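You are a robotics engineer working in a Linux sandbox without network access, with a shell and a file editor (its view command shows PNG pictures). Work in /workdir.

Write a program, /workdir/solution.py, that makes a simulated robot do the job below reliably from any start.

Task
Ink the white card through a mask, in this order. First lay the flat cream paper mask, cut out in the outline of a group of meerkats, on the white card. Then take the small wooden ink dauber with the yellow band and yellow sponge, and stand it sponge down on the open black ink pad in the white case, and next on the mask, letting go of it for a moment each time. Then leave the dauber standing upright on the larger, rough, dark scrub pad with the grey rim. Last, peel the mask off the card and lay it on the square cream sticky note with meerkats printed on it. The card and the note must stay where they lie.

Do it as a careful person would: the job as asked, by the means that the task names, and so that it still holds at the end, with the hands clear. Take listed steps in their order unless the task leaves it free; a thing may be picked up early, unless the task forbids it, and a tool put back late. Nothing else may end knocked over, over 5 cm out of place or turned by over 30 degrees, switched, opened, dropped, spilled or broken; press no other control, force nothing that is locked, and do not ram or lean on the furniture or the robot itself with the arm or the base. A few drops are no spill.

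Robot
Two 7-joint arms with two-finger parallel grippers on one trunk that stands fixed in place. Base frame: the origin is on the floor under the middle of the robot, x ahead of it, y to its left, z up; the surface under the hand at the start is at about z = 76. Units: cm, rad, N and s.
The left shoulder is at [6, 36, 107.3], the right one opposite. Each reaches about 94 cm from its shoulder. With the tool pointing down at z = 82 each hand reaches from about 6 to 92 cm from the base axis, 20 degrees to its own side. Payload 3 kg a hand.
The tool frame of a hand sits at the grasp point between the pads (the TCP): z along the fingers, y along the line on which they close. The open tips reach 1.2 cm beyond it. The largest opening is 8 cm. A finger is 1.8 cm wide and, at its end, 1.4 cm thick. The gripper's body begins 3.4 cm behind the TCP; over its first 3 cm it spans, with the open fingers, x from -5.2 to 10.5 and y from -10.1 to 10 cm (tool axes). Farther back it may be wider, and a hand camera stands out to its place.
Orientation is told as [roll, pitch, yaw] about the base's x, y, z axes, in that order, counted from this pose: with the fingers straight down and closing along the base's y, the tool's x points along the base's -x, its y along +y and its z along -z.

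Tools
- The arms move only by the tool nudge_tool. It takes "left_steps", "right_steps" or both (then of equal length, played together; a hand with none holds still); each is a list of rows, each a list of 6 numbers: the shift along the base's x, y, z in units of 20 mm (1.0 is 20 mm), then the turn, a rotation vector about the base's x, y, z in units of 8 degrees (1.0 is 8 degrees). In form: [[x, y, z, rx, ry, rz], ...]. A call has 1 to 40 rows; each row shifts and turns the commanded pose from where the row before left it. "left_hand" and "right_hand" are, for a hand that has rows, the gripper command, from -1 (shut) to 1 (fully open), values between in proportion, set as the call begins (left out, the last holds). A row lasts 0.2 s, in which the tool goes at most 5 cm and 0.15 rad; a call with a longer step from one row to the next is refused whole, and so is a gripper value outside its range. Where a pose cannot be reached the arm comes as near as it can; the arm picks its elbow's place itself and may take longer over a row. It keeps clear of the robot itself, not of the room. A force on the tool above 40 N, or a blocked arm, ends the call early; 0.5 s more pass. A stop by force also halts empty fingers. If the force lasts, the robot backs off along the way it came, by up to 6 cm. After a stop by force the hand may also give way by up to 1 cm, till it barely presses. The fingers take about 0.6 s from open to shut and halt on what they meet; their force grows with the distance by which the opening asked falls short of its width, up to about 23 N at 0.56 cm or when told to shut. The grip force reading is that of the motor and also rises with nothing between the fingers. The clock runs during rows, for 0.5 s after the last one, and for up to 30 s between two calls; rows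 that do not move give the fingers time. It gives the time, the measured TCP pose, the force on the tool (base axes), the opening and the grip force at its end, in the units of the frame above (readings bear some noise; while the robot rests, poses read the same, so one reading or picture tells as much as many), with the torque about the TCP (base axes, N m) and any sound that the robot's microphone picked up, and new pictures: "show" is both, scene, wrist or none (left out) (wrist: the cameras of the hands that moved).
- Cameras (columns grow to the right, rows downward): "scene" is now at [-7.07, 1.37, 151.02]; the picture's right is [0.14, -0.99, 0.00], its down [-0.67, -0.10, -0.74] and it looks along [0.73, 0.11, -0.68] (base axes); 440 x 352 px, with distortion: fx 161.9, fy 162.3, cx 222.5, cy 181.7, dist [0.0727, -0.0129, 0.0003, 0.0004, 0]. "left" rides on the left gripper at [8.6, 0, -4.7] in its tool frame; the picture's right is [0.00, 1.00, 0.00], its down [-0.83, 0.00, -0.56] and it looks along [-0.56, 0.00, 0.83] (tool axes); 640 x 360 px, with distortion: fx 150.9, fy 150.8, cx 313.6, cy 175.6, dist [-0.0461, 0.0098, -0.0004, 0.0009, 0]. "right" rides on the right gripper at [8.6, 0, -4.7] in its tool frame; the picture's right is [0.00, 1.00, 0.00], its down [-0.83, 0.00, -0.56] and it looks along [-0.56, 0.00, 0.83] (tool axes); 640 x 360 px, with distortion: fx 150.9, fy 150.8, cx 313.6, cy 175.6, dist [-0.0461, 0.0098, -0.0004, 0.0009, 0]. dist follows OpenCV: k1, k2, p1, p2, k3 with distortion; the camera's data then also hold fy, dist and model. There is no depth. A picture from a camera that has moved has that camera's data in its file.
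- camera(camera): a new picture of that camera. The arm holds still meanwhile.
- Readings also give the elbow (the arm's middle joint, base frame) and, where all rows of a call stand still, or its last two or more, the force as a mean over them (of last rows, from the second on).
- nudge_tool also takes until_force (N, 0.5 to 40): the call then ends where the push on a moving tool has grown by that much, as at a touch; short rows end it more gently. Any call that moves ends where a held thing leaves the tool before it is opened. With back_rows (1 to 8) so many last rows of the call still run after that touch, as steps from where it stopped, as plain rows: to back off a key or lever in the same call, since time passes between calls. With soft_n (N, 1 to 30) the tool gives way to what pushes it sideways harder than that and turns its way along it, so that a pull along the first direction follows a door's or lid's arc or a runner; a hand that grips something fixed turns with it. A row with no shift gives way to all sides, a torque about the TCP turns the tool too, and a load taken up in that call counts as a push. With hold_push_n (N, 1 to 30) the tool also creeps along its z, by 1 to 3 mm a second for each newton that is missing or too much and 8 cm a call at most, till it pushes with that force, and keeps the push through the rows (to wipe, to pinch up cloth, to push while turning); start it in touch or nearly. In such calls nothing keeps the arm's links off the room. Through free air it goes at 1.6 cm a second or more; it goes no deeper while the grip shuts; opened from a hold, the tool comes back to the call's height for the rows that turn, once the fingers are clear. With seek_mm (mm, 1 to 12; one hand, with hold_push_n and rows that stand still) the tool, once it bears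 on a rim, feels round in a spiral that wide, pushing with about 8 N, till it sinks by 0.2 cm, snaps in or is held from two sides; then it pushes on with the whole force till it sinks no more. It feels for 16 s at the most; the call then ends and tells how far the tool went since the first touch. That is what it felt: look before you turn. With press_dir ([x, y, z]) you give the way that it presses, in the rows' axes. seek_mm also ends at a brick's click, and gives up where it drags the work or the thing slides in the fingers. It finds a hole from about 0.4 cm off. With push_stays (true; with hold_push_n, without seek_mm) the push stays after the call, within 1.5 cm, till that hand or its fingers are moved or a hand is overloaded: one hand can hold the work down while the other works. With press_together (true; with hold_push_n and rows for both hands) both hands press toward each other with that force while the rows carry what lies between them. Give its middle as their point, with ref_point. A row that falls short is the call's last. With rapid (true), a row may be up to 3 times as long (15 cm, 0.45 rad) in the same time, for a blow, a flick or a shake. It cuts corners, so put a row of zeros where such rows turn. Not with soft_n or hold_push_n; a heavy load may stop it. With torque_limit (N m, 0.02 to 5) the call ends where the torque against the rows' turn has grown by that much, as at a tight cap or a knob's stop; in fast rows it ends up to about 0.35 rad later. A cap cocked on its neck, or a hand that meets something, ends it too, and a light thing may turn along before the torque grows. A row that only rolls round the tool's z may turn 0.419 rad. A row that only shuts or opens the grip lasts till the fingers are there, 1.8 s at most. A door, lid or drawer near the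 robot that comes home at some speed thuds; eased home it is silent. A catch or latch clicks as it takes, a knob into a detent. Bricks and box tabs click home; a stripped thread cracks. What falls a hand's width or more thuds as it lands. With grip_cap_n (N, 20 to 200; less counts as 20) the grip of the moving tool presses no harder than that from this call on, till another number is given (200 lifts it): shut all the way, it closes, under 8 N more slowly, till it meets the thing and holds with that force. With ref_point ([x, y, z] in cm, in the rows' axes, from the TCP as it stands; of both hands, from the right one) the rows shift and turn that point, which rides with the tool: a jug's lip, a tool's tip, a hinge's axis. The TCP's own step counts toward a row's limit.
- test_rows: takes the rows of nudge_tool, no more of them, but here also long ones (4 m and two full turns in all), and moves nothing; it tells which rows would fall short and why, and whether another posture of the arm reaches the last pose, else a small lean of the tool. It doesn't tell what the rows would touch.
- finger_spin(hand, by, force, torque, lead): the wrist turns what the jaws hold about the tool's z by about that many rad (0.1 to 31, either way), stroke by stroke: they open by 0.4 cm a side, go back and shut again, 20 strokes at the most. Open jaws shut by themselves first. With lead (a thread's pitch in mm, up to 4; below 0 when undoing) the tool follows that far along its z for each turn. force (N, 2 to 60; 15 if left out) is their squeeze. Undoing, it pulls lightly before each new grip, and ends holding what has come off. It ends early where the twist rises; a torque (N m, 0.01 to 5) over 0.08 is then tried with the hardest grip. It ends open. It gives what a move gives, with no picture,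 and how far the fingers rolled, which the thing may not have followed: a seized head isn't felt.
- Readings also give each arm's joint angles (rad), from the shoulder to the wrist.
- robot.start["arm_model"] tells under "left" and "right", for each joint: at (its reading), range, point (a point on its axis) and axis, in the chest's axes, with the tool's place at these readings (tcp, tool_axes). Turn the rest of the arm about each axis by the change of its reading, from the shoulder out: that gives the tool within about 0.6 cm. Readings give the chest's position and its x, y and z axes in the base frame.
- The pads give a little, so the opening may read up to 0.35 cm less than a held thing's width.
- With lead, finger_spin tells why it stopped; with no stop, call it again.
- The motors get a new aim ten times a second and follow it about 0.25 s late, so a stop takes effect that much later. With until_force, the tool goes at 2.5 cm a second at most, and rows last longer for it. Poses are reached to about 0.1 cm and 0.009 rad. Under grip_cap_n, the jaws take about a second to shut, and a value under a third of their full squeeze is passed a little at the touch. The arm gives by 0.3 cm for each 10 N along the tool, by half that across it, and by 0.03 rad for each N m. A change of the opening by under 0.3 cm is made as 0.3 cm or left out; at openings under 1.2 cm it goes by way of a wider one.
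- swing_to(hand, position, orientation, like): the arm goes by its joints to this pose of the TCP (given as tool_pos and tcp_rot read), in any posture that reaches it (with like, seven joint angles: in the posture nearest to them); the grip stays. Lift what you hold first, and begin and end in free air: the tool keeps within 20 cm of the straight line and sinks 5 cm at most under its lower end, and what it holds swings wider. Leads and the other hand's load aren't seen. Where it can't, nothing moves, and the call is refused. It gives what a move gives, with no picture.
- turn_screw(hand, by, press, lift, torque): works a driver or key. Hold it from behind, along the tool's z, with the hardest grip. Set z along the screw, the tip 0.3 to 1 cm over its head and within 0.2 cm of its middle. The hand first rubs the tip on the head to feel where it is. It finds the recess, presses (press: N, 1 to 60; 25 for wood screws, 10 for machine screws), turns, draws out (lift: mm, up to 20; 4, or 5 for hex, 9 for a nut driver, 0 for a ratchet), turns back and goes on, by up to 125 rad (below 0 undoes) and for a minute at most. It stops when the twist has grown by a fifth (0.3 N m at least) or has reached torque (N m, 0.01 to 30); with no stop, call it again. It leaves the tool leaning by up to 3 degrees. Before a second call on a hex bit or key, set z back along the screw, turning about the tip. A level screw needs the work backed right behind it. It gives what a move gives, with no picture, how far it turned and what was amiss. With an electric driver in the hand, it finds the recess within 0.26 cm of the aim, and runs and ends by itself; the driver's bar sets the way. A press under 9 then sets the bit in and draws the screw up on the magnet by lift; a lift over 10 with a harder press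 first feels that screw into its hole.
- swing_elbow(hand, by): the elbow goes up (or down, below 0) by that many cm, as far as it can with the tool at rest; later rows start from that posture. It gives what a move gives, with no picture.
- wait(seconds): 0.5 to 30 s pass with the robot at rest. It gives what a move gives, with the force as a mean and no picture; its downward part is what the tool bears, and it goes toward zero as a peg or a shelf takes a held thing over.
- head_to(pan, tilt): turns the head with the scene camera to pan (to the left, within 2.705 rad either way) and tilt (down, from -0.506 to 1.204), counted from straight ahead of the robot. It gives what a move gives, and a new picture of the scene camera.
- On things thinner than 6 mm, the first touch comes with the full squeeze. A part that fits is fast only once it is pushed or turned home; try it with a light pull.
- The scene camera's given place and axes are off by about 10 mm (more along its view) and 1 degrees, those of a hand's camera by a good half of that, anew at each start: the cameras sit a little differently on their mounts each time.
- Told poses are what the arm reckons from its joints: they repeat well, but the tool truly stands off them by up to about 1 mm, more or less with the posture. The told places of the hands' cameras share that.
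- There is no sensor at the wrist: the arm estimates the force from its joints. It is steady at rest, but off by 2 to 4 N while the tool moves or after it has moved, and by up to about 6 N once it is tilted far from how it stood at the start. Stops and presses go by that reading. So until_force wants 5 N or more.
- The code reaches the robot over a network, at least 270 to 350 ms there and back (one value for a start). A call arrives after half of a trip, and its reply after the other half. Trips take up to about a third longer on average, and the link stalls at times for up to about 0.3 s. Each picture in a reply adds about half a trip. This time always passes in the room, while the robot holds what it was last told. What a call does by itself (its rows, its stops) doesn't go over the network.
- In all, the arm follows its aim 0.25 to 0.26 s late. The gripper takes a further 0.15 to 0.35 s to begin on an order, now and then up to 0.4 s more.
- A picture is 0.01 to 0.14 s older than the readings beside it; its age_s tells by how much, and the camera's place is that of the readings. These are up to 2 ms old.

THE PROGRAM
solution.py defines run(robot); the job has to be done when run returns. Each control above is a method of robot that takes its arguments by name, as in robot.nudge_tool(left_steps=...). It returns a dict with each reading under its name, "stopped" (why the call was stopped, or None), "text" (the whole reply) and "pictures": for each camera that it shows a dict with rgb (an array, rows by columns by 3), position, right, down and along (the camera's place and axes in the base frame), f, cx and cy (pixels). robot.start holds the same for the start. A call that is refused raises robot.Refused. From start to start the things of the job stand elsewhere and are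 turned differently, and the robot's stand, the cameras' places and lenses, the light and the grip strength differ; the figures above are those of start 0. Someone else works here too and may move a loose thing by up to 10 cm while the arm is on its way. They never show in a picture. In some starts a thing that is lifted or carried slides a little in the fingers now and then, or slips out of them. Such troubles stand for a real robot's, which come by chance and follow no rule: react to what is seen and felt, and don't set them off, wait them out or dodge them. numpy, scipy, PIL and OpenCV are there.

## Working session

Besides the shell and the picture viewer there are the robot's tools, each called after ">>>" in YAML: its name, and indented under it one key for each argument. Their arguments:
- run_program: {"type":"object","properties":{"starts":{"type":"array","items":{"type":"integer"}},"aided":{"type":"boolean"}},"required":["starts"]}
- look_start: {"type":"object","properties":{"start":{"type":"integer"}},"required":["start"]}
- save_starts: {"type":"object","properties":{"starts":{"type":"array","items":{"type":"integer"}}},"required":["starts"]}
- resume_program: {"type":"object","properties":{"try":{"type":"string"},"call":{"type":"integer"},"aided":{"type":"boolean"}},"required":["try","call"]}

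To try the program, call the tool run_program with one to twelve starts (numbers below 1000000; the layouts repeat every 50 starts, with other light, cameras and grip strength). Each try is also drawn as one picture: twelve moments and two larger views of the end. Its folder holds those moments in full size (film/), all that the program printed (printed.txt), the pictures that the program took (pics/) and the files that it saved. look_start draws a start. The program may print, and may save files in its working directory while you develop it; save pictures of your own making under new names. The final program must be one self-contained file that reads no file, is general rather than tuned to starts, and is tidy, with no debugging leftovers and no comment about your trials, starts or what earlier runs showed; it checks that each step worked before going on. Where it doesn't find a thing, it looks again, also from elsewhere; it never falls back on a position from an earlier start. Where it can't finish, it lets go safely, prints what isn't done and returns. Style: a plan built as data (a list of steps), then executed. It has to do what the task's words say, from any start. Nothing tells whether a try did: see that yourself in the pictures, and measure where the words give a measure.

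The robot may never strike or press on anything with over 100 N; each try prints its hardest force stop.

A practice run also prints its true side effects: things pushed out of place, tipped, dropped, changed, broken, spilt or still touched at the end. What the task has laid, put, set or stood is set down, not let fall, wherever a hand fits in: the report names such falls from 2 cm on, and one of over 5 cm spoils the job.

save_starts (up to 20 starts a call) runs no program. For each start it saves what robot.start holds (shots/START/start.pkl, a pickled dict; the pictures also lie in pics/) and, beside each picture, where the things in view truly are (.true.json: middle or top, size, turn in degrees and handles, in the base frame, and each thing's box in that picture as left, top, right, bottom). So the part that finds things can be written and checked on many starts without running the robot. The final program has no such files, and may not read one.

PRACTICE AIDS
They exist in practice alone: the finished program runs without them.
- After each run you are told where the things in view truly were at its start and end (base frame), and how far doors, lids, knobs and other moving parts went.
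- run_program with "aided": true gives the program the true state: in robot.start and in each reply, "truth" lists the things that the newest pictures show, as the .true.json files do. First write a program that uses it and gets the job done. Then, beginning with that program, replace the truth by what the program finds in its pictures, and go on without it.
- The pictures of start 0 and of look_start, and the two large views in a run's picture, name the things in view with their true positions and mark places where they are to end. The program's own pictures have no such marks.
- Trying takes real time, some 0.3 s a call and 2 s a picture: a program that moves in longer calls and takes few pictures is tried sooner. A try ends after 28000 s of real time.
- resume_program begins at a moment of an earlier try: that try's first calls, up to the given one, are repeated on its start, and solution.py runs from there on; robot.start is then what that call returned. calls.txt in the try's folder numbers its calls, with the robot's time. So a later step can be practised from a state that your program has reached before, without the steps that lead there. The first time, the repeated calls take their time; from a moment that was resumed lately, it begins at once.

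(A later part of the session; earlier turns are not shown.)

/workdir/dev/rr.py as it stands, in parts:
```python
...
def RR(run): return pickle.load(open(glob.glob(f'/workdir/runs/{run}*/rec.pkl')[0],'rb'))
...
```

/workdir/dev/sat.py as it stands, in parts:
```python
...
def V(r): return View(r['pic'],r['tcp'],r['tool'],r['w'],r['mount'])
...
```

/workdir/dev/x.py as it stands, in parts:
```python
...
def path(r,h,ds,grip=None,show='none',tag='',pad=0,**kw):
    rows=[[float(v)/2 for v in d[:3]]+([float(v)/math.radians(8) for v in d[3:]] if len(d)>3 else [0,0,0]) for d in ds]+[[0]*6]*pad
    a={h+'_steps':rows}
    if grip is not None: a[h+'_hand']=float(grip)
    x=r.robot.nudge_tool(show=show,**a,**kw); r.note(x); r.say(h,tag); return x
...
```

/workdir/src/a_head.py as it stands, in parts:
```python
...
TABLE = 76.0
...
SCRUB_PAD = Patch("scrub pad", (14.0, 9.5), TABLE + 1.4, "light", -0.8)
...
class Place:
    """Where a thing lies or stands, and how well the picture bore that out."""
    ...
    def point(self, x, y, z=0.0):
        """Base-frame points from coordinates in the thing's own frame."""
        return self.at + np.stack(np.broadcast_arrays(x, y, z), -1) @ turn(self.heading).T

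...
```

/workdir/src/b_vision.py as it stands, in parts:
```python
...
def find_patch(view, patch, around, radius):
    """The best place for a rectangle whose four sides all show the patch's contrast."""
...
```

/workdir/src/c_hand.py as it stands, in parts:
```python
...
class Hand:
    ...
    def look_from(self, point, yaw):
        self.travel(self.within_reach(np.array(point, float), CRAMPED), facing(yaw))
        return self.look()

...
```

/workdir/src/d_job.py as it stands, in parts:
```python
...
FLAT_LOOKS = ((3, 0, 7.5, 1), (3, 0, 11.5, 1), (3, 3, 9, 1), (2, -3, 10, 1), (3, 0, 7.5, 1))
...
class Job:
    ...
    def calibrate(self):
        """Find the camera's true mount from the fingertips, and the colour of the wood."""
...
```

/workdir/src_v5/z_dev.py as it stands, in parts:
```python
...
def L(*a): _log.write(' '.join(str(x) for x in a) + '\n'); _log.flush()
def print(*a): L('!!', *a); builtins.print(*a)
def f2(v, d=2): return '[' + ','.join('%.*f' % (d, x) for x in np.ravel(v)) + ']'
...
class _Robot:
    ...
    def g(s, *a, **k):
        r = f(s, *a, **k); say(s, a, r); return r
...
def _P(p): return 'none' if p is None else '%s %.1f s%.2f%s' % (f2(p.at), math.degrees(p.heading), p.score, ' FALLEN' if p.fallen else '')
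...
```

```bash
cd /workdir; cat src/d_job.py
```

```text
# ---------------------------------------------------------------- the job

# Close looks at a thing: how far beyond it, to its side and above it the hand stands, and the
# camera's quarter turns inward.
FLAT_LOOKS = ((3, 0, 7.5, 1), (3, 0, 11.5, 1), (3, 3, 9, 1), (2, -3, 10, 1), (3, 0, 7.5, 1))
DAUBER_LOOKS = ((0, 0, 8.5, 1), (4, 2, 10, 1), (2, 0, 10, 0), (1, -3, 11, 1), (4, 3, 13, 0))
# Where a hand searches: x, y counted outward, z and the quarter turns.
OVERVIEW = ((62, 16, 100, 0), (38, 22, 100, 0), (34, 2, 96, 0), (36, 26, 94, 2), (50, 38, 98, 0),
            (74, 20, 94, 0), (60, -12, 96, 0), (36, 48, 94, 1))
LOW_SWEEP = tuple((x, y, 91, 1) for x in (62, 48, 74) for y in (4, 16, -10, 28))
# Grips on an awkwardly fallen dauber: how far toward its upper end, the quarter turns from closing
# across it, the opening, and how far above the ground the fingertips may have stopped.
AWKWARD_GRIPS = ((1.7, 0, 3.4, 1.1), (0, 1, 6.6, 1.1), (-1.7, 0, 3.4, 1.1), (0, 0, 3.4, 3.0))
LEAN = 0.35                     # toward the camera, as far as that still clears the low things
BACK_LEAN = -0.7                # the other way, for work that is close to the shoulder


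def mask_contrast(z):
    """The cream mask is bluer than the table's wood and less blue than paper."""
    return 0.2 if z < PAPER - 0.1 else -0.08


class Job:
    def __init__(self, robot):
        self.hand, self.helper = Hand(robot, "right"), Hand(robot, "left")
        self.paper_cameras = ["right", "left"]
        self.grasp = self.view = None
        self.seen = {}

    def use(self, side):
        """Work with this hand from now on, with the other out of its way."""
        if self.hand.side != side:
            self.hand, self.helper = self.helper, self.hand
        self.helper.park()
        if self.hand.mount is None:
            self.calibrate()

    def calibrate(self):
        """Find the camera's true mount from the fingertips, and the colour of the wood."""
        hand, mounts = self.hand, []
        for x, y, z in ((32, 12, 88), (38, 28, 88), (40, 0, 87), (38, 42, 90)):
            hand.travel(np.array([x, y * hand.outward, z]), facing(0))
            for opening in (8.0, 6.0, 4.0):
                hand.grip(opening)
                view = hand.look()
                mounts += [mount for mount in [find_mount(view)] if mount is not None]
            agreeing = [mount for mount in mounts
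                        if np.linalg.norm((mount - np.median(mounts, 0))[:3]) < 0.15]
            if len(agreeing) >= 3:
                hand.mount = np.mean(agreeing, 0)
                hand.wood = float(np.median(view.layers["yellow"][:130]))
                return
        raise Setback(f"the {hand.side} camera does not show its fingertips clearly")

    # ------------------------------------------------------------ finding things

    def lies_on(self, point, patch, margin):
        """Whether a point is at least `margin` inside a patch, as that was last seen."""
        inside = np.array(patch.size) / 2 - margin
        return patch.name in self.seen and all(abs(self.seen[patch.name].own(point)[:2]) < inside)

    def ground(self, point):
        """The height of what lies under a point."""
        under = [patch.z for patch in PATCHES.values() if self.lies_on(point, patch, -0.5)]
        return max(under, default=TABLE)

    def spot(self, name, view, around, radius):
        """The thing's place in this view, if it shows there well enough."""
        if name == MASK:
            places = [find_mask(view, z, mask_contrast(z), around, radius) for z in (TABLE, PAPER)]
            places, enough = [p for p in places if not self.lies_on(p.at, NOTE, 0)], 0.8
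        elif name == DAUBER:
            places, enough = [find_dauber(view, self.hand.wood, self.ground, around, radius)], 0.82
        else:
            places, enough = [find_patch(view, PATCHES[name], around, radius)], 0.47
        return max((p for p in places if p.score >= enough), key=score_of, default=None)

    def inspect(self, name, guess):
        """Look closely where the thing is thought to be, following it if it is near by."""
        hand = self.hand
        looks = list(DAUBER_LOOKS if name == DAUBER else FLAT_LOOKS)
        for _ in range(len(looks) + 2):
            beyond, aside, above, quarters = looks[0]
            stand = Place(guess.at, quarters * hand.yaw).point(beyond, aside * hand.outward, above)
            self.view = hand.look_from(stand, quarters * hand.yaw)
            place = self.spot(name, self.view, guess.at, 14)
            if place is None:
                looks.pop(0)
                if not looks:
                    break
            elif place.distance(guess) < 2.5:
                self.seen[name] = place
                return place
            guess = place or guess
        return None

    def guesses(self, name):
        """Places worth a close look: where the thing was last, then what a search turns up."""
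        hand = self.hand
        if name in self.seen:
            yield self.seen[name]
        for x, y, z, quarters in LOW_SWEEP if name in PAPERS else OVERVIEW:
            view = hand.look_from((x, y * hand.outward, z), quarters * hand.yaw)
            place = self.spot(name, view, hand.at, 1.2 * (z - TABLE) + 5)
            if place:
                yield place

    def search(self, name):
        return next(filter(None, (self.inspect(name, guess) for guess in self.guesses(name))), None)

    def search_paper(self, name):
        """White paper can dazzle a camera: the hand that fails at it gives way to the other."""
        worker = self.hand.side
        try:
            for side in tuple(self.paper_cameras):
                self.use(side)
                place = self.search(name)
                if place:
                    return place
                self.paper_cameras.reverse()
            return None
        finally:
            self.use(worker)

    def locate(self, name):
        place = self.search_paper(name) if name in PAPERS else self.search(name)
        if place is None:
            raise Setback(f"the {name} is not to be seen")
        return place

    # ------------------------------------------------------------ the dauber

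    def in_the_way(self, place):
        """Whether the hand would hit a dauber at this place when it handles the mask."""
        x, y = self.seen[MASK].own(place.at)[:2]
        return -12.5 < x < 15 and -13.5 < y < 11.5

    def spare_spot(self):
        """A bare piece of table near the dauber, within easy reach and out of the way."""
        hand = self.hand
        spots = [Place(np.array([x, y * hand.outward, TABLE]))
                 for x in (32, 38, 44, 50) for y in range(-14, 41, 6)]
        for spot in sorted(spots, key=self.seen[DAUBER].distance):
            cramped = hand.bearing(spot.at)[0] < ROOMY + 3
            if cramped or self.in_the_way(spot) or self.ground(spot.at) > TABLE:
                continue
            view = hand.look_from(Place(spot.at, hand.yaw).point(3, 0, 11.5), hand.yaw)
            values, seen = view.sample("yellow", spot.point(*lattice(3.4, 3.4, 0.2)))
            if seen.all() and np.abs(ndimage.uniform_filter(values, 5) - hand.wood).max() < 0.09:
                return spot
        raise Setback("there is no free spot for the dauber")

    def back_lean(self, *places):
        """The lean with which the hand can work at all these places."""
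        return BACK_LEAN * any(self.hand.bearing(place.at)[0] < CRAMPED for place in places)

    def hold(self, lean, height):
        """Note how the dauber is held: by the hand's lean and height when it is to be put down."""
        self.hand.load, self.grasp = DAUBER, (lean, height)

    def set_down(self, foot, leeway=0.8):
        """Press the dauber down firmly enough for ink to pass, let go of it and draw back."""
        hand, (lean, height) = self.hand, self.grasp
        tool = hand.stance(foot, lean)
        hand.arrive(foot + (height + 1.6) * UP, tool)
        hand.touch(1.6 + leeway)
        hand.press(10, 16)
        hand.play([0.125 * UP] * 2)
        hand.release(hand.opening + 0.8, min(hand.opening + 3.2, 8.0))
        self.seen[DAUBER] = Place(foot)
        hand.move(hand.at - 3.0 * tool[:, 2], pace=1.0)
        hand.rise(foot[2] + 8.5)

    def straddle(self, point, tool, opening, short=1.1):
        """Lower the open fingers round a fallen dauber; tells whether they got down beside it."""
        hand = self.hand
        if not hand.travel(point + 4.4 * UP, tool, opening):
            return False
        hand.touch(point[2] + 3.6 - TABLE, ease=0.2)
        return hand.at[2] - FINGER_TIP - 0.2 < point[2] + short

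    def free_dauber(self):
        """Lay a dauber that has fallen in an awkward place on the bare table."""
        hand, spot = self.hand, self.spare_spot()
        for along, quarters, opening, short in AWKWARD_GRIPS:
            dauber = self.locate(DAUBER)
            point = (dauber.reversed() if dauber.slope < 0 else dauber).along(along)
            lean = self.back_lean(dauber)
            easy = hand.yaw_of(hand.stance(point, lean))
            tool = facing(wrap(dauber.heading + quarters * math.pi / 2, easy, math.pi), lean)
            if not self.straddle(point, tool, opening, short):
                continue
            hand.grip(opening - 0.8, 0.0)
            if hand.opening > 0.9:
                self.hold(lean, hand.at[2] - dauber.at[2])
                self.set_down(spot.at)
                return self.locate(DAUBER)
        raise Setback("the fingers do not get round the dauber")

    def take_fallen_dauber(self, dauber):
        """Grip the band from a lean; the sponge's end, should that be met instead, is thicker."""
        hand = self.hand
        for way in (dauber, dauber.reversed()):
            band = way.along(DAUBER_BAND - DAUBER_MIDDLE + 0.25)
            tool = facing(way.heading + math.pi, LEAN)
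            if abs(way.slope) > 0.15 or not self.straddle(band, tool, 3.6):
                break
            hand.grip(2.6, 0.0)
            if 1.4 < hand.opening < 1.93:
                self.hold(LEAN - math.pi / 2, DAUBER_BAND + 0.3)
                return True
            hand.grip(3.6)
        return False

    def take_dauber(self, goal):
        """Grip the dauber in such a way that it can be stood at the goal."""
        hand, dauber = self.hand, self.locate(DAUBER)
        if dauber.fallen:
            if not (self.take_fallen_dauber(dauber) or self.take_fallen_dauber(self.free_dauber())):
                raise Setback("the fingers do not get hold of the fallen dauber")
            return
        lean = self.back_lean(dauber, goal)
        tool = hand.stance(dauber.at, lean)
        hand.arrive(dauber.at + 7.0 * UP, tool, 5.0)
        hand.grip(5.0)
        hand.move(dauber.at + DAUBER_GRIP * UP, tool, pace=0.75)
        hand.grip(2.6, 0.0)
        if not 1.0 < hand.opening < 2.4:
            hand.grip(5.0)
            raise Setback("the fingers missed the dauber")
        self.hold(lean, hand.at[2] - dauber.at[2])

    def stand_dauber(self, target):
        """Stand the dauber on a thing, let go of it and see that it stands there."""
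        goal = self.spare_spot() if target == SPARE_SPOT else self.locate(target)
        self.take_dauber(goal)
        if target != SPARE_SPOT:
            goal = self.locate(target)
        foot = self.hand.within_reach(goal.point(*INK_SPOT) if target == MASK else goal.at)
        with self.card_held_down(foot):
            self.set_down(foot)
        if not self.stands_on(target, foot):
            raise Setback(f"the dauber does not stand on the {target}")

    def stands_on(self, target, foot=None):
        """Whether the dauber is seen upright well inside a pad, or else close to `foot`."""
        dauber = self.locate(DAUBER)
        if target in PATCHES:
            self.locate(target)
            return not dauber.fallen and self.lies_on(dauber.at, PATCHES[target], 1.5)
        return not dauber.fallen and dauber.distance(Place(foot)) < 1.3

    def keep_dauber_on(self, pad):
        if not self.stands_on(pad):
            self.stand_dauber(pad)

    # ------------------------------------------------------------ the mask

    @staticmethod
    def across(heading, dip=0.0):
        """The tool with its fingers closing along a heading; `dip` lowers the finger ahead."""
        dipped = Rotation.from_rotvec(dip * turn(heading)[:, 1]).as_matrix()
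        return dipped @ facing(heading + math.pi / 2)

    def hover(self, mask):
        """The mask's exact place and its head's reach, from between the open fingers."""
        hand, contrast = self.hand, mask_contrast(mask.at[2])
        hand.move(mask.point(0.75, HEAD_Y, 4.0), self.across(mask.heading), 4.8, pace=1.5)
        view = hand.look()
        exact = fit_mask(view, contrast, mask)
        if exact.score < 0.8 or exact.distance(mask) > 1.5:
            raise Setback("the mask is not where it was seen")
        self.seen[MASK] = exact
        return exact, head_reach(view, contrast, exact)

    def raise_tab(self, mask, bite):
        """Catch the head's edge with the far fingertip and sweep it up and back."""
        hand = self.hand
        start = mask.point(HEAD_TIP + 0.4 - hand.opening / 2, HEAD_Y, FINGER_TIP + 0.55)
        hand.move(start, self.across(mask.heading, 0.008), pace=1.0, within=0.15)
        hand.touch(1.5)
        run_up = mask.own(hand.at)[0] + hand.opening / 2 - HEAD_TIP + bite
        sweep = [(-run_up / 4, 0, 0)] * 4 + [(-0.08, 0, 0.05)] * 2 + [(-0.07, 0, 0.07)] * 4
        floor = hand.at[2]
        hand.play(np.array(sweep) @ turn(mask.heading).T)
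        hand.play(np.array([(0.15, 0, 0)] * 2 + [(0, 0, 0.5)] * 2) @ turn(mask.heading).T)
        return floor

    def peel(self, mask, reach, height):
        """Pinch the tab by its faces and peel the mask back over its base."""
        hand, tool = self.hand, self.across(mask.heading)
        tab = mask.point(reach - 0.1, HEAD_Y)
        hand.move(np.append(tab[:2], height + 1.0), tool, opening=1.4, pace=1.0)
        hand.grip(1.4)
        hand.move(np.append(tab[:2], height), tool, pace=0.3, within=0.09)
        hand.grip(0.9)
        hand.pinch()
        hand.load = MASK
        pull = [(-0.07, 0, 0.1)] * 6 + [(-0.2, 0, 0.27)] * 12 + [(-0.1, 0, 0.3)] * 8
        hand.play(np.array(pull) @ turn(mask.heading).T)

    @contextlib.contextmanager
    def card_held_down(self, work):
        """The card slides at a touch: for work on it, the other hand leans far back and presses
        its corner down. That leaves room to work there, but none for a close look."""
        if not self.lies_on(work, CARD, 0):
            yield
            return
        hand, helper, card = self.hand, self.helper, self.seen[CARD.name]
        aside = card.point(-3, 9 * hand.outward, 8.5)
        hand.travel(aside, hand.tool)
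        try:
            near_finger_low = Rotation.from_euler("y", -0.04).as_matrix()
            tool = near_finger_low @ facing(-helper.yaw, -0.83)
            helper.arrive(card.point(*CARD_CORNER, 2.5), tool, 1.2)
            helper.touch(1.8, pace=0.06)
            helper.press(6, 6, stays=True)
            yield
        finally:
            try:
                hand.rise(CRUISE - 1)
                hand.move(aside, pace=2.0, within=1.0)
            finally:
                helper.park()

    def take_mask(self):
        hand, mask = self.hand, self.locate(MASK)
        floor = mask.at[2] + FINGER_TIP + 0.05
        with self.card_held_down(mask.at):
            hand.travel(mask.point(0.75, HEAD_Y, 4.0), self.across(mask.heading), 4.8)
            for bite, gap in ((0.12, 0.17), (0.2, 0.12), (0.05, 0.07), (0.3, 0.17), (0.15, 0.02)):
                mask, reach = self.hover(mask)
                if reach > HEAD_TIP - 0.25:
                    floor = self.raise_tab(mask, bite)
                    mask, reach = self.hover(mask)
                if reach <= HEAD_TIP - 0.25:
                    self.peel(mask, reach, floor + gap)
                    if fit_mask(hand.look(), mask_contrast(mask.at[2]), mask).score < 0.75:
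                        return
                    hand.load = None
        raise Setback("the mask does not come up")

    def put_mask(self, goal):
        """Set the hanging mask's base down and swing the tab about it to just over the paper."""
        hand = self.hand
        angles, lengths = np.radians(np.linspace(53, 7.5, 13)), np.linspace(3.28, 3.48, 13)
        arc = goal.point(MASK_BASE + lengths * np.cos(angles), HEAD_Y,
                         FINGER_TIP + lengths * np.sin(angles))
        hand.arrive(arc[0] + 1.5 * UP, self.across(goal.heading))
        hand.move(arc[0], pace=0.4, within=0.25)
        hand.play(np.diff(arc, axis=0))
        hand.release(0.4, 1.0, 3.0)
        self.seen[MASK] = goal

    def make_room(self):
        """Stand the dauber aside if it is in the way at the mask."""
        self.locate(MASK)
        if self.in_the_way(self.locate(DAUBER)):
            self.stand_dauber(SPARE_SPOT)

    def mask_to_card(self):
        self.locate(CARD.name)
        self.take_mask()
        card = self.locate(CARD.name)
        with self.card_held_down(card.at):
            self.put_mask(Place(card.point(*CARD_SPOT), card.heading))
        if not self.lies_on(self.locate(MASK).at, CARD, 3.0):
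            raise Setback("the mask does not lie on the card")

    def ink_mask(self):
        """Take the dauber straight from the ink pad to the mask, which has to lie on the card."""
        self.keep_dauber_on(INK_PAD.name)
        self.locate(CARD.name)
        if not self.lies_on(self.locate(MASK).at, CARD, 2.0):
            self.mask_to_card()
        self.stand_dauber(MASK)

    def mask_to_note(self):
        """The mask is the note's own colour, so it is its blot of ink that shows it there."""
        note = self.locate(NOTE.name)
        bare = shading(self.view, Place(note.point(NOTE_FLAT, 0), note.heading))
        self.locate(CARD.name)
        self.take_mask()
        note = self.locate(NOTE.name)
        goal = Place(note.point(NOTE_FLAT, 0), note.heading)
        self.put_mask(goal)
        self.locate(NOTE.name)
        if (shading(self.view, goal) - bare).max() < 0.1:
            raise Setback("the mask does not lie on the note")

    def let_go(self):
        """Set down what a hand still holds, and bring the hand up."""
        hand = self.hand
        if hand.load == MASK:
            self.put_mask(self.seen[MASK])
        elif hand.load == DAUBER:
            self.set_down(self.seen[DAUBER].at, leeway=3.0)
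        hand.rise(CRUISE + 3)


@dataclass(frozen=True)
class Step:
    text: str
    side: str
    action: object
    arguments: tuple = ()
    attempts: int = 20


PLAN = [
    Step("make room round the mask", "right", Job.make_room),
    Step("lay the mask on the card", "right", Job.mask_to_card),
    Step("stand the dauber on the ink pad", "right", Job.stand_dauber, (INK_PAD.name,)),
    Step("stand the dauber on the mask", "right", Job.ink_mask),
    Step("leave the dauber on the scrub pad", "left", Job.stand_dauber, (SCRUB_PAD.name,)),
    Step("lay the mask on the sticky note", "right", Job.mask_to_note),
    Step("see that the dauber still stands", "left", Job.keep_dauber_on, (SCRUB_PAD.name,)),
]


def carry_out(job, step):
    for _ in range(step.attempts):
        try:
            job.let_go()
            job.use(step.side)
            step.action(job, *step.arguments)
            return True
        except Setback as setback:
            print(f"{step.text}: {setback}")
            if isinstance(setback, Slip):
                job.seen[setback.thing] = Place(setback.point)
    with contextlib.suppress(Setback):
        job.let_go()
    return False


def run(robot):
    job = Job(robot)
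    for number, step in enumerate(PLAN):
        if not carry_out(job, step):
            print("Not done:", "; ".join(left.text for left in PLAN[number:]))
            break
    for hand in (job.hand, job.helper):
        with contextlib.suppress(Setback):
            hand.park()
```

```bash
cd /workdir; cat dev/rr.py; cat dev/sat.py; cat dev/sm.sh; cat dev/ed.py; ls runs | tail -15; python3 dev/rr.py 076_start84 187,189,197
```

```text
import sys; sys.path.insert(0,'/workdir/dev')
from data import *
import glob
def RR(run): return pickle.load(open(glob.glob(f'/workdir/runs/{run}*/rec.pkl')[0],'rb'))
if __name__=='__main__':
    run=sys.argv[1]; ns=[int(x) for x in sys.argv[2].split(',')]; sc=float(sys.argv[3]) if len(sys.argv)>3 else 1
    crop=[int(x) for x in sys.argv[4].split(',')] if len(sys.argv)>4 else [0,0,640,360]
    R={r['n']:r for r in RR(run)}
    mont([R[n]['pic']['rgb'][crop[1]:crop[3],crop[0]:crop[2]] for n in ns],min(len(ns),max(1,int(1300/((crop[2]-crop[0])*sc)))),sc=sc,labels=ns)
import sys; sys.path.insert(0,'/workdir/dev')
from rr import *
exec(open('/workdir/src/a_head.py').read()+open('/workdir/src/b_vision.py').read())
def V(r): return View(r['pic'],r['tcp'],r['tool'],r['w'],r['mount'])
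if __name__=='__main__':
  for s in (114,102,130,58):
    R=[r for r in RR(f'061_start{s}') if 'tag' in r]
    print('start',s)
    for tag in ('card','mask','note'):
        out=[]
        for r in R:
            if r['tag'][0]!=tag: continue
            v=V(r); nm={'card':'white card','note':'sticky note','mask':'mask'}[tag]
            c=np.array([*r['truth'][nm]['centre'][:2],PAPER])
            def e(p): return '%.2f%s'%(p.score,' ' if np.linalg.norm(p.at[:2]-c[:2])<0.8 else 'X')
            if tag=='mask':
                cc=np.array([*r['truth']['white card']['centre'][:2],PAPER]); q=find_patch(v,CARD,cc,14)
                out.append(e(find_mask(v,PAPER,-0.08,c,14))+'/%.2f%s'%(q.score,' ' if np.linalg.norm(q.at[:2]-cc[:2])<0.8 else 'X'))
            else: out.append(e(find_patch(v,PATCHES[nm],c,14)))
        print(' ',tag,' | '.join(''.join(out[k:k+3]) for k in range(0,15,3)))
#!/bin/bash
# sm.sh RUN : short summary of every start of a run
cd /workdir
for d in runs/$1_*; do echo "## $d $(grep -c '^  \.' $d/log.txt) calls; none-looks $(grep -c 'spot.* none' $d/log.txt); tabs $(grep -c '^#.* tab ' $d/log.txt); swings $(grep -c SWING $d/log.txt); took $(grep -o 'took.* w[0-9.]*' $d/log.txt | grep -o 'w.*' | tr '\n' ' '); $(grep -o 'blot.*' $d/log.txt | tail -1)"; grep -E '^!!' $d/log.txt | cut -c1-${2:-150}; grep -E 'STOP|SOUND' $d/log.txt | grep -v 'force on the tool.*changed' | grep -v 'left the tool'| cut -c1-240; done
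import re
def sub(path, old, new):
    path='/workdir/src/'+path; s=open(path).read()
    assert s.count(old)==1, (path, s.count(old), old)
    open(path,'w').write(s.replace(old,new))
a,b,c,d,z='a_head.py','b_vision.py','c_hand.py','d_job.py','z_dev.py'
073_start79
073_start80
073_start81
074_start77
075_start77
076_start100
076_start101
076_start103
076_start104
076_start83
076_start84
076_start85
076_start86
076_start88
076_start89
```

View /workdir/pics/m.png

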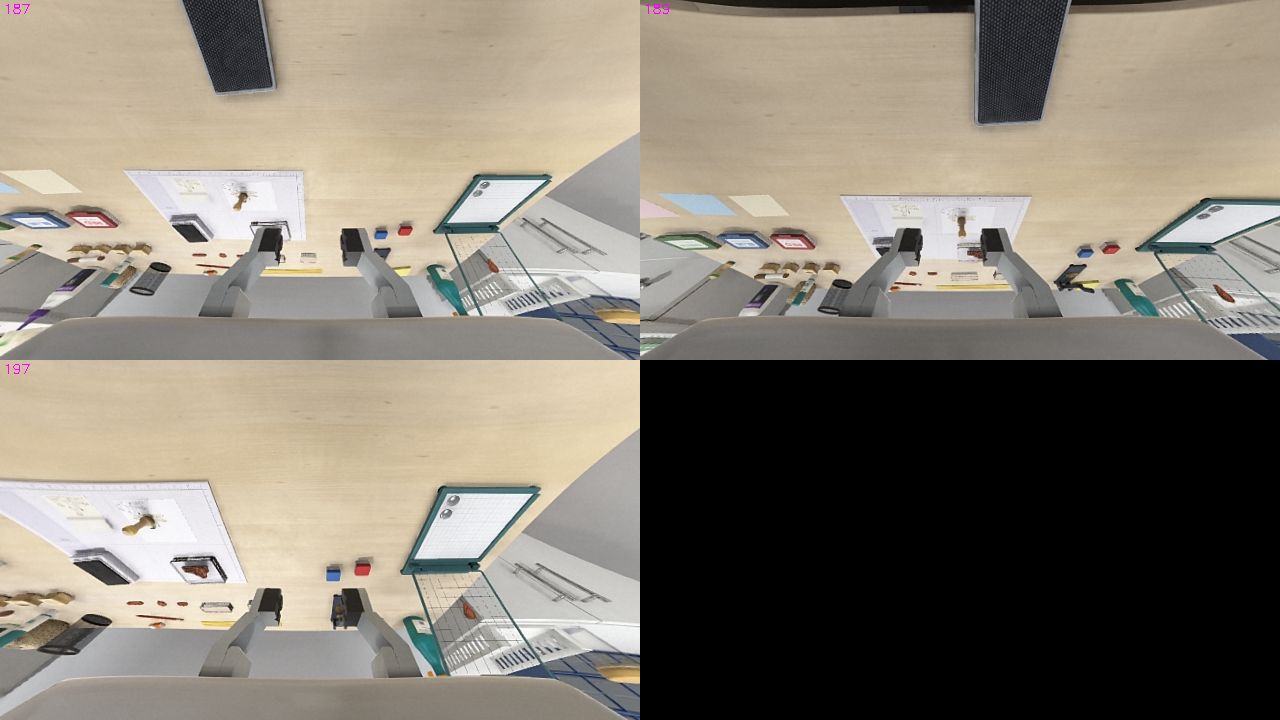

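```bash
cd /workdir; grep -n -E '^#|^==|^!!' runs/076_start84/log.txt | sed -n 1,400p | awk -F: '$1>150' | sed -n 30,75p | cut -c1-150
```

```text
286:#223 spot scrub pad none T[24.5,10.4,76.6] 
290:#226 spot scrub pad none T[24.5,10.4,76.6] 
291:!! leave the dauber on the scrub pad: the scrub pad is not to be seen
295:#229 spot scrub pad none T[24.5,10.4,76.6] 
298:#231 spot scrub pad none T[24.5,10.4,76.6] 
301:#233 spot scrub pad none T[24.5,10.4,76.6] 
306:#237 spot scrub pad none T[24.5,10.4,76.6] 
311:#241 spot scrub pad none T[24.5,10.4,76.6] 
314:#243 spot scrub pad none T[24.5,10.4,76.6] 
317:#245 spot scrub pad none T[24.5,10.4,76.6] 
321:#248 spot scrub pad none T[24.5,10.4,76.6] 
322:!! leave the dauber on the scrub pad: the scrub pad is not to be seen
326:#251 spot scrub pad none T[24.5,10.4,76.6] 
329:#253 spot scrub pad none T[24.5,10.4,76.6] 
332:#255 spot scrub pad none T[24.5,10.4,76.6] 
337:#259 spot scrub pad none T[24.5,10.4,76.6] 
342:#263 spot scrub pad none T[24.5,10.4,76.6] 
345:#265 spot scrub pad none T[24.5,10.4,76.6] 
348:#267 spot scrub pad none T[24.5,10.4,76.6] 
352:#270 spot scrub pad none T[24.5,10.4,76.6] 
353:!! leave the dauber on the scrub pad: the scrub pad is not to be seen
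357:#273 spot scrub pad none T[24.5,10.4,76.6] 
360:#275 spot scrub pad none T[24.5,10.4,76.6] 
363:#277 spot scrub pad none T[24.5,10.4,76.6] 
368:#281 spot scrub pad none T[24.5,10.4,76.6] 
373:#285 spot scrub pad none T[24.5,10.4,76.6] 
376:#287 spot scrub pad none T[24.5,10.4,76.6] 
379:#289 spot scrub pad none T[24.5,10.4,76.6] 
383:#292 spot scrub pad none T[24.5,10.4,76.6] 
384:!! leave the dauber on the scrub pad: the scrub pad is not to be seen
388:#295 spot scrub pad none T[24.5,10.4,76.6] 
391:#297 spot scrub pad none T[24.5,10.4,76.6] 
394:#299 spot scrub pad none T[24.5,10.4,76.6] 
399:#303 spot scrub pad none T[24.5,10.4,76.6] 
404:#307 spot scrub pad none T[24.5,10.4,76.6] 
407:#309 spot scrub pad none T[24.5,10.4,76.6] 
410:#311 spot scrub pad none T[24.5,10.4,76.6] 
414:#314 spot scrub pad none T[24.5,10.4,76.6] 
415:!! leave the dauber on the scrub pad: the scrub pad is not to be seen
419:#317 spot scrub pad none T[24.5,10.4,76.6] 
422:#319 spot scrub pad none T[24.5,10.4,76.6] 
425:#321 spot scrub pad none T[24.5,10.4,76.6] 
430:#325 spot scrub pad none T[24.5,10.4,76.6] 
435:#329 spot scrub pad none T[24.5,10.4,76.6] 
438:#331 spot scrub pad none T[24.5,10.4,76.6] 
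441:#333 spot scrub pad none T[24.5,10.4,76.6] 
```

```bash
cd /workdir; python3 - <<'E'
import sys; sys.path.insert(0,'dev')
from sat import *
R=RR('076_start84')
for r in R:
    if 180<=r['n']<=206:
        v=V(r); p=find_patch(v,SCRUB_PAD,r['tcp'],1.2*(r['tcp'][2]-76)+5)
        print(r['n'],r['cam'],np.round(r['tcp'],1),np.round(p.at,1),round(math.degrees(p.heading)),round(p.score,2))
print(R[-1]['truth']['scrub pad'])
E
python3 dev/rr.py 076_start84 185,193,199,201,204
```

```text
181 left [31.9 11.9 88. ] [24.4 10.2 77.4] 4 0.27
183 left [31.9 11.9 88. ] [24.4 10.2 77.4] 4 0.27
185 left [ 62.1  16.  100. ] [ 69.5 -14.1  77.4] -82 0.2
187 left [ 38.   21.9 100. ] [24.  10.1 77.4] 4 0.23
189 left [34.   2.2 96. ] [24.  10.3 77.4] 4 0.28
193 left [36.  26.  94.1] [25.4 10.6 77.4] 0 0.32
197 left [50. 38. 98.] [55.2 64.8 77.4] 0 0.17
199 left [74. 20. 94.] [79.5  7.4 77.4] -6 0.14
201 left [ 60. -12.  96.] [ 70.5 -19.8  77.4] -84 0.21
204 left [36. 48. 94.] [15.2 44.9 77.4] -92 0.19
{'name': 'stamp scrub pad', 'centre': [24.5, 10.4, 76.6], 'size': [15.0, 10.5, 1.4], 'yaw': -177.0, 'tilt': 1, 'foot_top_z': [75.8, 77.5]}
```

View /workdir/pics/m.png

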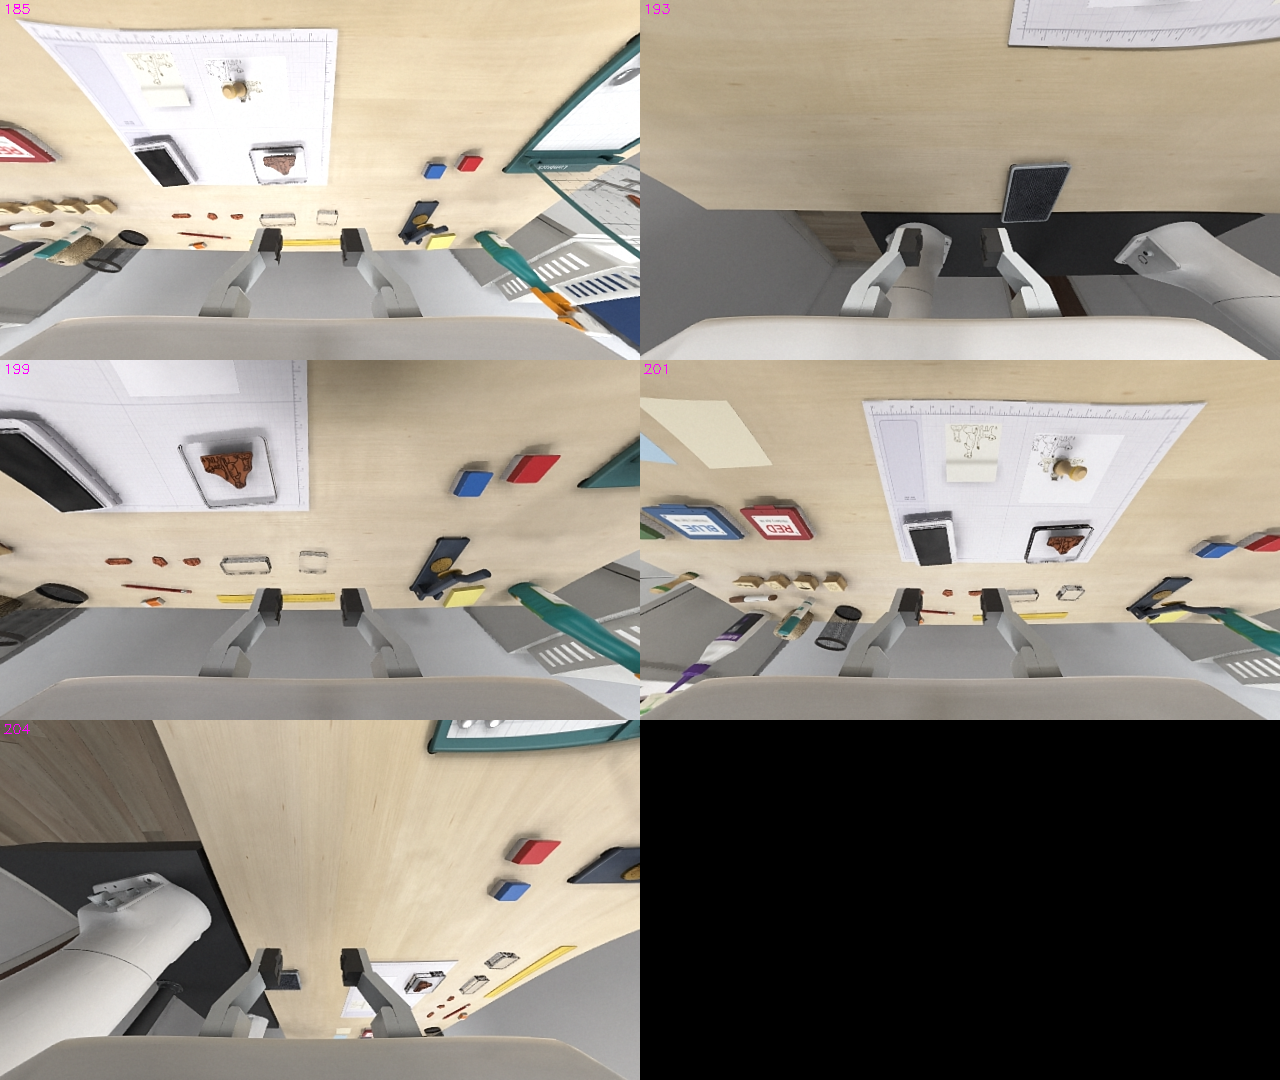

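```bash
cd /workdir; cat layouts.txt | head -60; ls shots | wc -l; ls shots | tr '\n' ' '; cat dev/data.py
```

```text
0 L [59.36, 10.16, 108.76] R [53.77, -34.5, 100.87] [0.145, 0.744] [-0.01, -0.01, 107.28]
    flat meerkat mask [51.4, -10.0, 76.0]   [[50.0, -6.6, 76.0], [50.0, -13.4, 76.0], [53.9, -11.2, 76.0], [54.1, -10.1, 76.0]] 76.0
    white stamped card [65.9, -4.5, 76.3]   [[60.8, 1.9, 76.3], [60.8, -10.8, 76.3], [71.0, -10.8, 76.3], [71.0, 1.9, 76.3]] 76.3
    stamped sticky note [63.8, -19.3, 76.5]   [[60.0, -15.5, 76.3], [60.0, -23.1, 76.3], [67.6, -23.1, 76.8], [67.5, -15.5, 76.8]] 76.8
    yellow ink dauber [63.8, -45.7, 78.5] -142.0 [2.1, 2.1, 5.0]  
    black ink pad [79.3, -26.2, 77.7] -84.0 [9.1, 10.4, 1.8]  
    stamp scrub pad [36.5, 32.1, 76.7] 49.0 [15.0, 10.5, 1.4]  
    grid paper pad [71.7, -12.1, 76.1] -90.0 [43.2, 27.9, 0.3]  
1 L [55.41, 28.88, 98.89] R [50.2, -16.21, 106.52] [0.147, 0.763] [0.01, 0.0, 107.32]
    flat meerkat mask [46.4, 5.0, 76.0]   [[45.0, 8.4, 76.0], [45.0, 1.6, 76.0], [48.9, 3.8, 76.0], [49.1, 4.9, 76.0]] 76.0
    white stamped card [60.9, 10.6, 76.3]   [[55.8, 16.9, 76.3], [55.8, 4.2, 76.3], [66.0, 4.2, 76.3], [66.0, 16.9, 76.3]] 76.3
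    stamped sticky note [58.8, -4.3, 76.5]   [[55.0, -0.5, 76.3], [55.0, -8.1, 76.3], [62.6, -8.0, 76.8], [62.5, -0.4, 76.8]] 76.8
    yellow ink dauber [41.3, -25.2, 78.5] 128.0 [2.1, 2.1, 5.0]  
    black ink pad [74.3, -11.2, 77.7] -84.0 [9.1, 10.4, 1.8]  
    stamp scrub pad [50.7, 33.7, 76.7] 175.0 [15.0, 10.5, 1.4]  
    grid paper pad [66.7, 2.9, 76.1] -90.0 [43.2, 27.9, 0.3]  
2 L [64.83, 21.78, 103.53] R [56.3, -33.33, 104.57] [0.166, 0.984] [-0.01, 0.01, 107.31]
    flat meerkat mask [56.4, -5.0, 76.0]   [[55.0, -1.6, 76.0], [55.0, -8.4, 76.0], [58.9, -6.2, 76.0], [59.1, -5.1, 76.0]] 76.0
    white stamped card [70.9, 0.6, 76.3]   [[65.8, 6.9, 76.3], [65.8, -5.8, 76.3], [76.0, -5.8, 76.3], [76.0, 6.9, 76.3]] 76.3
    stamped sticky note [68.8, -14.3, 76.5]   [[65.0, -10.5, 76.3], [65.0, -18.1, 76.3], [72.6, -18.0, 76.8], [72.5, -10.4, 76.8]] 76.8
    yellow ink dauber [59.1, -16.9, 78.5] -63.0 [2.1, 2.1, 5.0]  
    black ink pad [84.3, -21.2, 77.7] -84.0 [9.1, 10.4, 1.8]  
    stamp scrub pad [44.5, 29.2, 76.7] 24.0 [15.0, 10.5, 1.4]  
    grid paper pad MISSING
3 L [56.16, 20.26, 108.61] R [50.38, -20.01, 102.44] [0.056, 1.044] [0.01, -0.01, 107.3]
    flat meerkat mask [41.4, 0.0, 76.0]   [[40.0, 3.4, 76.0], [40.0, -3.4, 76.0], [43.9, -1.2, 76.0], [44.1, -0.1, 76.0]] 76.0
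    white stamped card [55.9, 5.6, 76.3]   [[50.8, 11.9, 76.3], [50.8, -0.8, 76.3], [61.0, -0.8, 76.3], [61.0, 11.9, 76.3]] 76.3
    stamped sticky note [53.8, -9.3, 76.5]   [[50.0, -5.5, 76.3], [50.0, -13.1, 76.3], [57.6, -13.0, 76.8], [57.5, -5.4, 76.8]] 76.8
    yellow ink dauber [34.3, -23.3, 78.5] 70.0 [2.1, 2.1, 5.0]  
    black ink pad [69.3, -16.2, 77.7] -84.0 [9.1, 10.4, 1.8]  
    stamp scrub pad [30.8, 41.6, 76.7] -180.0 [15.0, 10.5, 1.4]  
    grid paper pad [61.7, -2.1, 76.1] -90.0 [43.2, 27.9, 0.3]  
4 L [53.95, 18.02, 99.72] R [48.05, -34.14, 101.66] [0.157, 0.915] [-0.0, 0.01, 107.28]
    flat meerkat mask [41.4, -5.0, 76.0]   [[40.0, -1.6, 76.0], [40.0, -8.4, 76.0], [43.9, -6.2, 76.0], [44.1, -5.1, 76.0]] 76.0
    white stamped card [55.9, 0.6, 76.3]   [[50.8, 6.9, 76.3], [50.8, -5.8, 76.3], [61.0, -5.8, 76.3], [61.0, 6.9, 76.3]] 76.3
    stamped sticky note [53.8, -14.3, 76.5]   [[50.0, -10.5, 76.3], [50.0, -18.1, 76.3], [57.6, -18.0, 76.8], [57.5, -10.4, 76.8]] 76.8
    yellow ink dauber [39.5, -25.3, 78.5] 15.0 [2.1, 2.1, 5.0]  
    black ink pad [69.3, -21.2, 77.7] -84.0 [9.1, 10.4, 1.8]  
    stamp scrub pad [28.7, 15.5, 76.7] 157.0 [15.0, 10.5, 1.4]  
    grid paper pad [61.7, -7.1, 76.1] -90.0 [43.2, 27.9, 0.3]  
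5 L [61.0, 24.33, 101.64] R [55.57, -25.74, 108.34] [-0.059, 0.689] [0.0, -0.0, 107.29]
    flat meerkat mask [46.4, -5.0, 76.0]   [[45.0, -1.6, 76.0], [45.0, -8.4, 76.0], [48.9, -6.2, 76.0], [49.1, -5.1, 76.0]] 76.0
    white stamped card [60.9, 0.6, 76.3]   [[55.8, 6.9, 76.3], [55.8, -5.8, 76.3], [66.0, -5.8, 76.3], [66.0, 6.9, 76.3]] 76.3
    stamped sticky note [58.8, -14.3, 76.5]   [[55.0, -10.5, 76.3], [55.0, -18.1, 76.3], [62.6, -18.0, 76.8], [62.5, -10.4, 76.8]] 76.8
    yellow ink dauber [50.5, -23.4, 78.5] 106.0 [2.1, 2.1, 5.0]  
    black ink pad [74.3, -21.2, 77.7] -84.0 [9.1, 10.4, 1.8]  
    stamp scrub pad [59.7, 24.1, 76.7] -19.0 [15.0, 10.5, 1.4]  
    grid paper pad [66.7, -7.1, 76.1] -90.0 [43.2, 27.9, 0.3]  
6 L [49.3, 27.48, 101.42] R [63.87, -25.74, 99.01] [0.162, 0.97] [-0.01, 0.01, 107.3]
    flat meerkat mask [41.4, 0.0, 76.0]   [[40.0, 3.4, 76.0], [40.0, -3.4, 76.0], [43.9, -1.2, 76.0], [44.1, -0.1, 76.0]] 76.0
    white stamped card [55.9, 5.6, 76.3]   [[50.8, 11.9, 76.3], [50.8, -0.8, 76.3], [61.0, -0.8, 76.3], [61.0, 11.9, 76.3]] 76.3
    stamped sticky note [53.8, -9.3, 76.5]   [[50.0, -5.5, 76.3], [50.0, -13.1, 76.3], [57.6, -13.0, 76.8], [57.5, -5.4, 76.8]] 76.8
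    yellow ink dauber [33.5, 6.6, 78.5] -94.0 [2.1, 2.1, 5.0]  
    black ink pad [69.3, -16.2, 77.7] -84.0 [9.1, 10.4, 1.8]  
    stamp scrub pad [43.1, 42.2, 76.7] -157.0 [15.0, 10.5, 1.4]  
    grid paper pad [61.7, -2.1, 76.1] -90.0 [43.2, 27.9, 0.3]  
7 L [60.46, 23.05, 107.06] R [59.07, -37.38, 98.8] [0.11, 1.023] [-0.01, 0.01, 107.29]
    flat meerkat mask [41.4, 0.0, 76.0]   [[40.0, 3.4, 76.0], [40.0, -3.4, 76.0], [43.9, -1.2, 76.0], [44.1, -0.1, 76.0]] 76.0
    white stamped card [55.9, 5.6, 76.3]   [[50.8, 11.9, 76.3], [50.8, -0.8, 76.3], [61.0, -0.8, 76.3], [61.0, 11.9, 76.3]] 76.3
    stamped sticky note [53.8, -9.3, 76.5]   [[50.0, -5.5, 76.3], [50.0, -13.1, 76.3], [57.6, -13.0, 76.8], [57.5, -5.4, 76.8]] 76.8
120
0 1 10 100 101 102 103 104 105 106 107 108 109 11 110 111 112 113 114 115 116 117 118 119 12 120 121 122 123 124 125 126 127 128 129 13 130 131 132 133 134 135 136 14 15 150 151 152 153 154 155 156 157 158 159 16 160 161 162 163 164 165 166 167 168 169 17 170 171 172 173 174 175 176 177 178 179 18 180 181 182 183 184 185 186 187 188 189 19 2 20 200 208 21 22 23 24 25 26 27 28 29 3 30 31 32 33 34 35 36 37 38 39 4 5 58 6 7 8 9 import pickle,glob,numpy as np,cv2
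STARTS=[2,5,22,27,33,26,14,38,9,13,6,0]
def recs(s): return pickle.load(open(f'/workdir/runs/025_start{s}/rec.pkl','rb'))
def rec(s,tag,cam=None): return [r for r in recs(s) if r['tag']==tag and (cam is None or r['cam']==cam)][0]
def mont(ims,cols,out='/workdir/pics/m.png',sc=1,labels=None):
    ims=[np.clip(i,0,255).astype(np.uint8) for i in ims]
    ims=[cv2.cvtColor(i,cv2.COLOR_GRAY2RGB) if i.ndim==2 else i for i in ims]
    if sc!=1: ims=[cv2.resize(i,None,fx=sc,fy=sc,interpolation=cv2.INTER_CUBIC if sc>1 else cv2.INTER_AREA) for i in ims]
    H=max(i.shape[0] for i in ims);W=max(i.shape[1] for i in ims)
    M=np.zeros(((len(ims)+cols-1)//cols*H,cols*W,3),np.uint8)
    for k,i in enumerate(ims):
        i=np.ascontiguousarray(i)
        if labels: cv2.putText(i,str(labels[k]),(3,13),0,0.45,(255,0,255),1)
        M[k//cols*H:k//cols*H+i.shape[0],k%cols*W:k%cols*W+i.shape[1]]=i
    cv2.imwrite(out,M[:,:,::-1])
```

```bash
cd /workdir; cat src/y_probe.py; cat src/mk.sh; cat dev/from.sh; grep -E '^  \.(17[0-9]|18[0-5]) ' runs/076_start84/log.txt | cut -c1-110; grep -E '^#.*calib' runs/076_start84/log.txt; grep -A0 'scrub' layouts.txt | awk '{print $4,$5,$7}' | sort -t'[' -k2 -n | head -12
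```

```text
import re
def _card(h):
    h.look(); t = _truth['white stamped card']; c = np.array(t['own_corners']).reshape(-1, 3); d = c[0] - c[1] + c[3] - c[2]
    return Place(np.append(c.mean(0)[:2], PAPER), math.atan2(d[1], d[0]) - math.pi / 2)
def _run(robot):
    r, l = Hand(robot, 'right'), Hand(robot, 'left')
    card = _card(r)
    tool = Rotation.from_euler("y", -0.04).as_matrix() @ facing(-l.yaw, -0.83)
    for k in range(60):
        step = (0.125, 0.05, 0.25)[k % 3]
        if k: l.move(card.point(*CARD_CORNER, 5), tool, pace=1.5); l.move(card.point(*CARD_CORNER, 2.5), tool, pace=1.5)
        z0 = l.at[2]
        l.play([-step * UP] * math.ceil(1.8 / step) + [np.zeros(3)] * 2, until_force=5)
        s = l.reply['stopped'] or 'row 0'; row = int(re.search(r'row (\d+)', s).group(1)); z1 = l.at[2]
        l.press(6, 6, stays=True)
        new = _card(r)
        L('PIN', step, 'depth %.2f' % (z1 - (z0 - row * step)), 'z %.2f' % z1, 'moved %.2f %.1f' % (new.distance(card), math.degrees(new.heading - card.heading)), 'LIMIT' if 'limit' in s else '')
        card = new
        l.move(np.append(l.at[:2], 80), pace=1.0)
#!/bin/bash
cd /workdir/src; cat a_head.py b_vision.py c_hand.py d_job.py "$@" > ../solution.py; python3 -c "import ast;ast.parse(open('/workdir/solution.py').read())"
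#!/bin/bash
# from.sh k : build a dev program that begins at plan step k
cd /workdir/src; printf "\nPLAN = PLAN[$1:]\n$2\n" > /tmp/from.py; ./mk.sh z_dev.py /tmp/from.py
  .170 t343 r5 [52.79,-3.58,84.87] [-0.003,-0.005,1.567] F[0,-1,-1] w5.00 g0 q[0.6,0.4,0.0,2.2,-0.0,0.6,-1.0] 
  .171 t345 l5 [60.74,11.37,83.83] [-0.061,0.834,1.531] F[-3,-1,-1] w1.19 g0 q[0.2,0.5,0.1,2.1,1.3,0.8,0.7] e[
  .172 t348 l14 [42.01,38.00,100.05] [0.002,0.000,-0.002] F[1,1,-3] w1.19 g0 q[0.0,-0.5,-0.1,2.8,-0.1,0.9,-0.0
  .173 t350 r3 [55.28,4.02,84.76] [0.005,0.004,1.571] F[0,-1,-1] w5.00 g0 q[0.6,0.6,0.0,1.9,-0.0,0.7,-0.9] e[2
  .174 t351 r1 [55.27,4.03,84.80] [0.004,0.002,1.572] F[1,-1,-1] w5.00 g0 q[0.6,0.6,0.0,1.9,-0.0,0.7,-0.9] e[2
  .175 t352 r2 [55.28,4.07,87.22] [0.004,0.002,1.572] F[0,-1,-1] w5.00 g0 q[0.6,0.5,0.0,1.9,-0.0,0.7,-0.9] e[2
  .176 t357 r13 [42.10,-37.97,99.95] [0.002,0.000,-0.002] F[1,-1,-2] w5.00 g0 q[0.2,-0.5,-0.3,2.8,-0.2,0.9,0.1
  .177 t359 l8 [31.92,11.93,88.01] [0.007,0.000,0.003] F[-0,0,-2] w1.19 g0 q[0.4,-0.2,0.4,2.9,0.2,0.5,0.6] e[6
  .178 t362 l4 [31.94,11.91,88.02] [0.002,0.002,0.002] F[1,2,-2] w7.99 g0 q[0.4,-0.2,0.4,2.9,0.2,0.5,0.6] e[6,
  .179 t363 l1 [31.94,11.91,88.02] [0.002,0.002,0.002] F[1,2,-2] w7.99 g0 q[0.4,-0.2,0.4,2.9,0.2,0.5,0.6] e[6,
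  .180 t365 l4 [31.94,11.91,88.02] [0.002,0.002,0.002] F[1,2,-1] w5.98 g0 q[0.4,-0.2,0.4,2.9,0.2,0.5,0.6] e[6,
  .181 t366 l1 [31.94,11.91,88.02] [0.002,0.002,0.002] F[1,2,-2] w5.98 g0 q[0.4,-0.2,0.4,2.9,0.2,0.5,0.6] e[6,
  .182 t368 l4 [31.94,11.91,88.02] [0.002,0.002,0.002] F[1,2,-2] w4.00 g0 q[0.4,-0.2,0.4,2.9,0.2,0.5,0.6] e[6,
  .183 t369 l1 [31.94,11.91,88.02] [0.002,0.002,0.002] F[1,2,-2] w4.00 g0 q[0.4,-0.2,0.4,2.9,0.2,0.5,0.6] e[6,
  .184 t373 l9 [62.08,15.95,99.97] [0.003,0.002,0.002] F[1,0,-1] w4.00 g0 q[0.1,0.2,0.2,2.0,-0.1,1.0,0.4] e[20
  .185 t374 l1 [62.08,15.96,99.97] [0.002,0.002,0.002] F[1,0,-2] w4.00 g0 q[0.1,0.2,0.2,2.0,-0.1,1.0,0.4] e[20
#8 calib [8.61,0.06,-4.78,0.01] wood 0.15
#183 calib [9.05,0.19,-5.12,0.00] wood 0.14
  
  
  
  
  
  
  
  
  
  
  
  
```

```bash
cd /workdir; grep 'scrub' layouts.txt | sed 's/.*pad \[//; s/[],]//g' | awk '{print $1,$2,$4}' | sort -n | head -12
cat > src/y_probe.py <<'E'

def _run(robot):
    job = Job(robot)
    job.hand, job.helper = job.helper, job.hand
    h = job.hand; job.calibrate()
    t = _truth['stamp scrub pad']['centre']; g = Place(np.array([t[0], t[1], SCRUB_PAD.z]))
    for b, a, up, q in FLAT_LOOKS[:4]:
        v = h.look_from(Place(g.at, q * h.yaw).point(b, a, up), q * h.yaw)
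        L('P', _n[0], (b, a, up), _P(find_patch(v, SCRUB_PAD, g.at, 14)))
    for x, y, z, q in ((30, 10, 96, 1), (30, 10, 102, 1), (28, 6, 100, 0), (36, 26, 94, 2), (32, 0, 94, 2), (34, 14, 98, 1)):
        v = h.look_from((x, y, z), q * h.yaw)
        L('O', _n[0], (x, y, z, q), f2(h.at), _P(find_patch(v, SCRUB_PAD, h.at, 1.2 * (z - TABLE) + 5)))
E
cd src; ./mk.sh z_dev.py y_probe.py
```

```text
{'flat meerkat 40
24.5 10.4 -177.0
24.6 10.2 -85.0
27.0 18.6 50.0
28.7 15.5 157.0
29.9 23.4 -11.0
30.1 20.6 -82.0
30.8 41.6 -180.0
31.5 13.2 -21.0
33.1 30.9 5.0
33.2 36.9 -49.0
33.6 15.5 69.0
```

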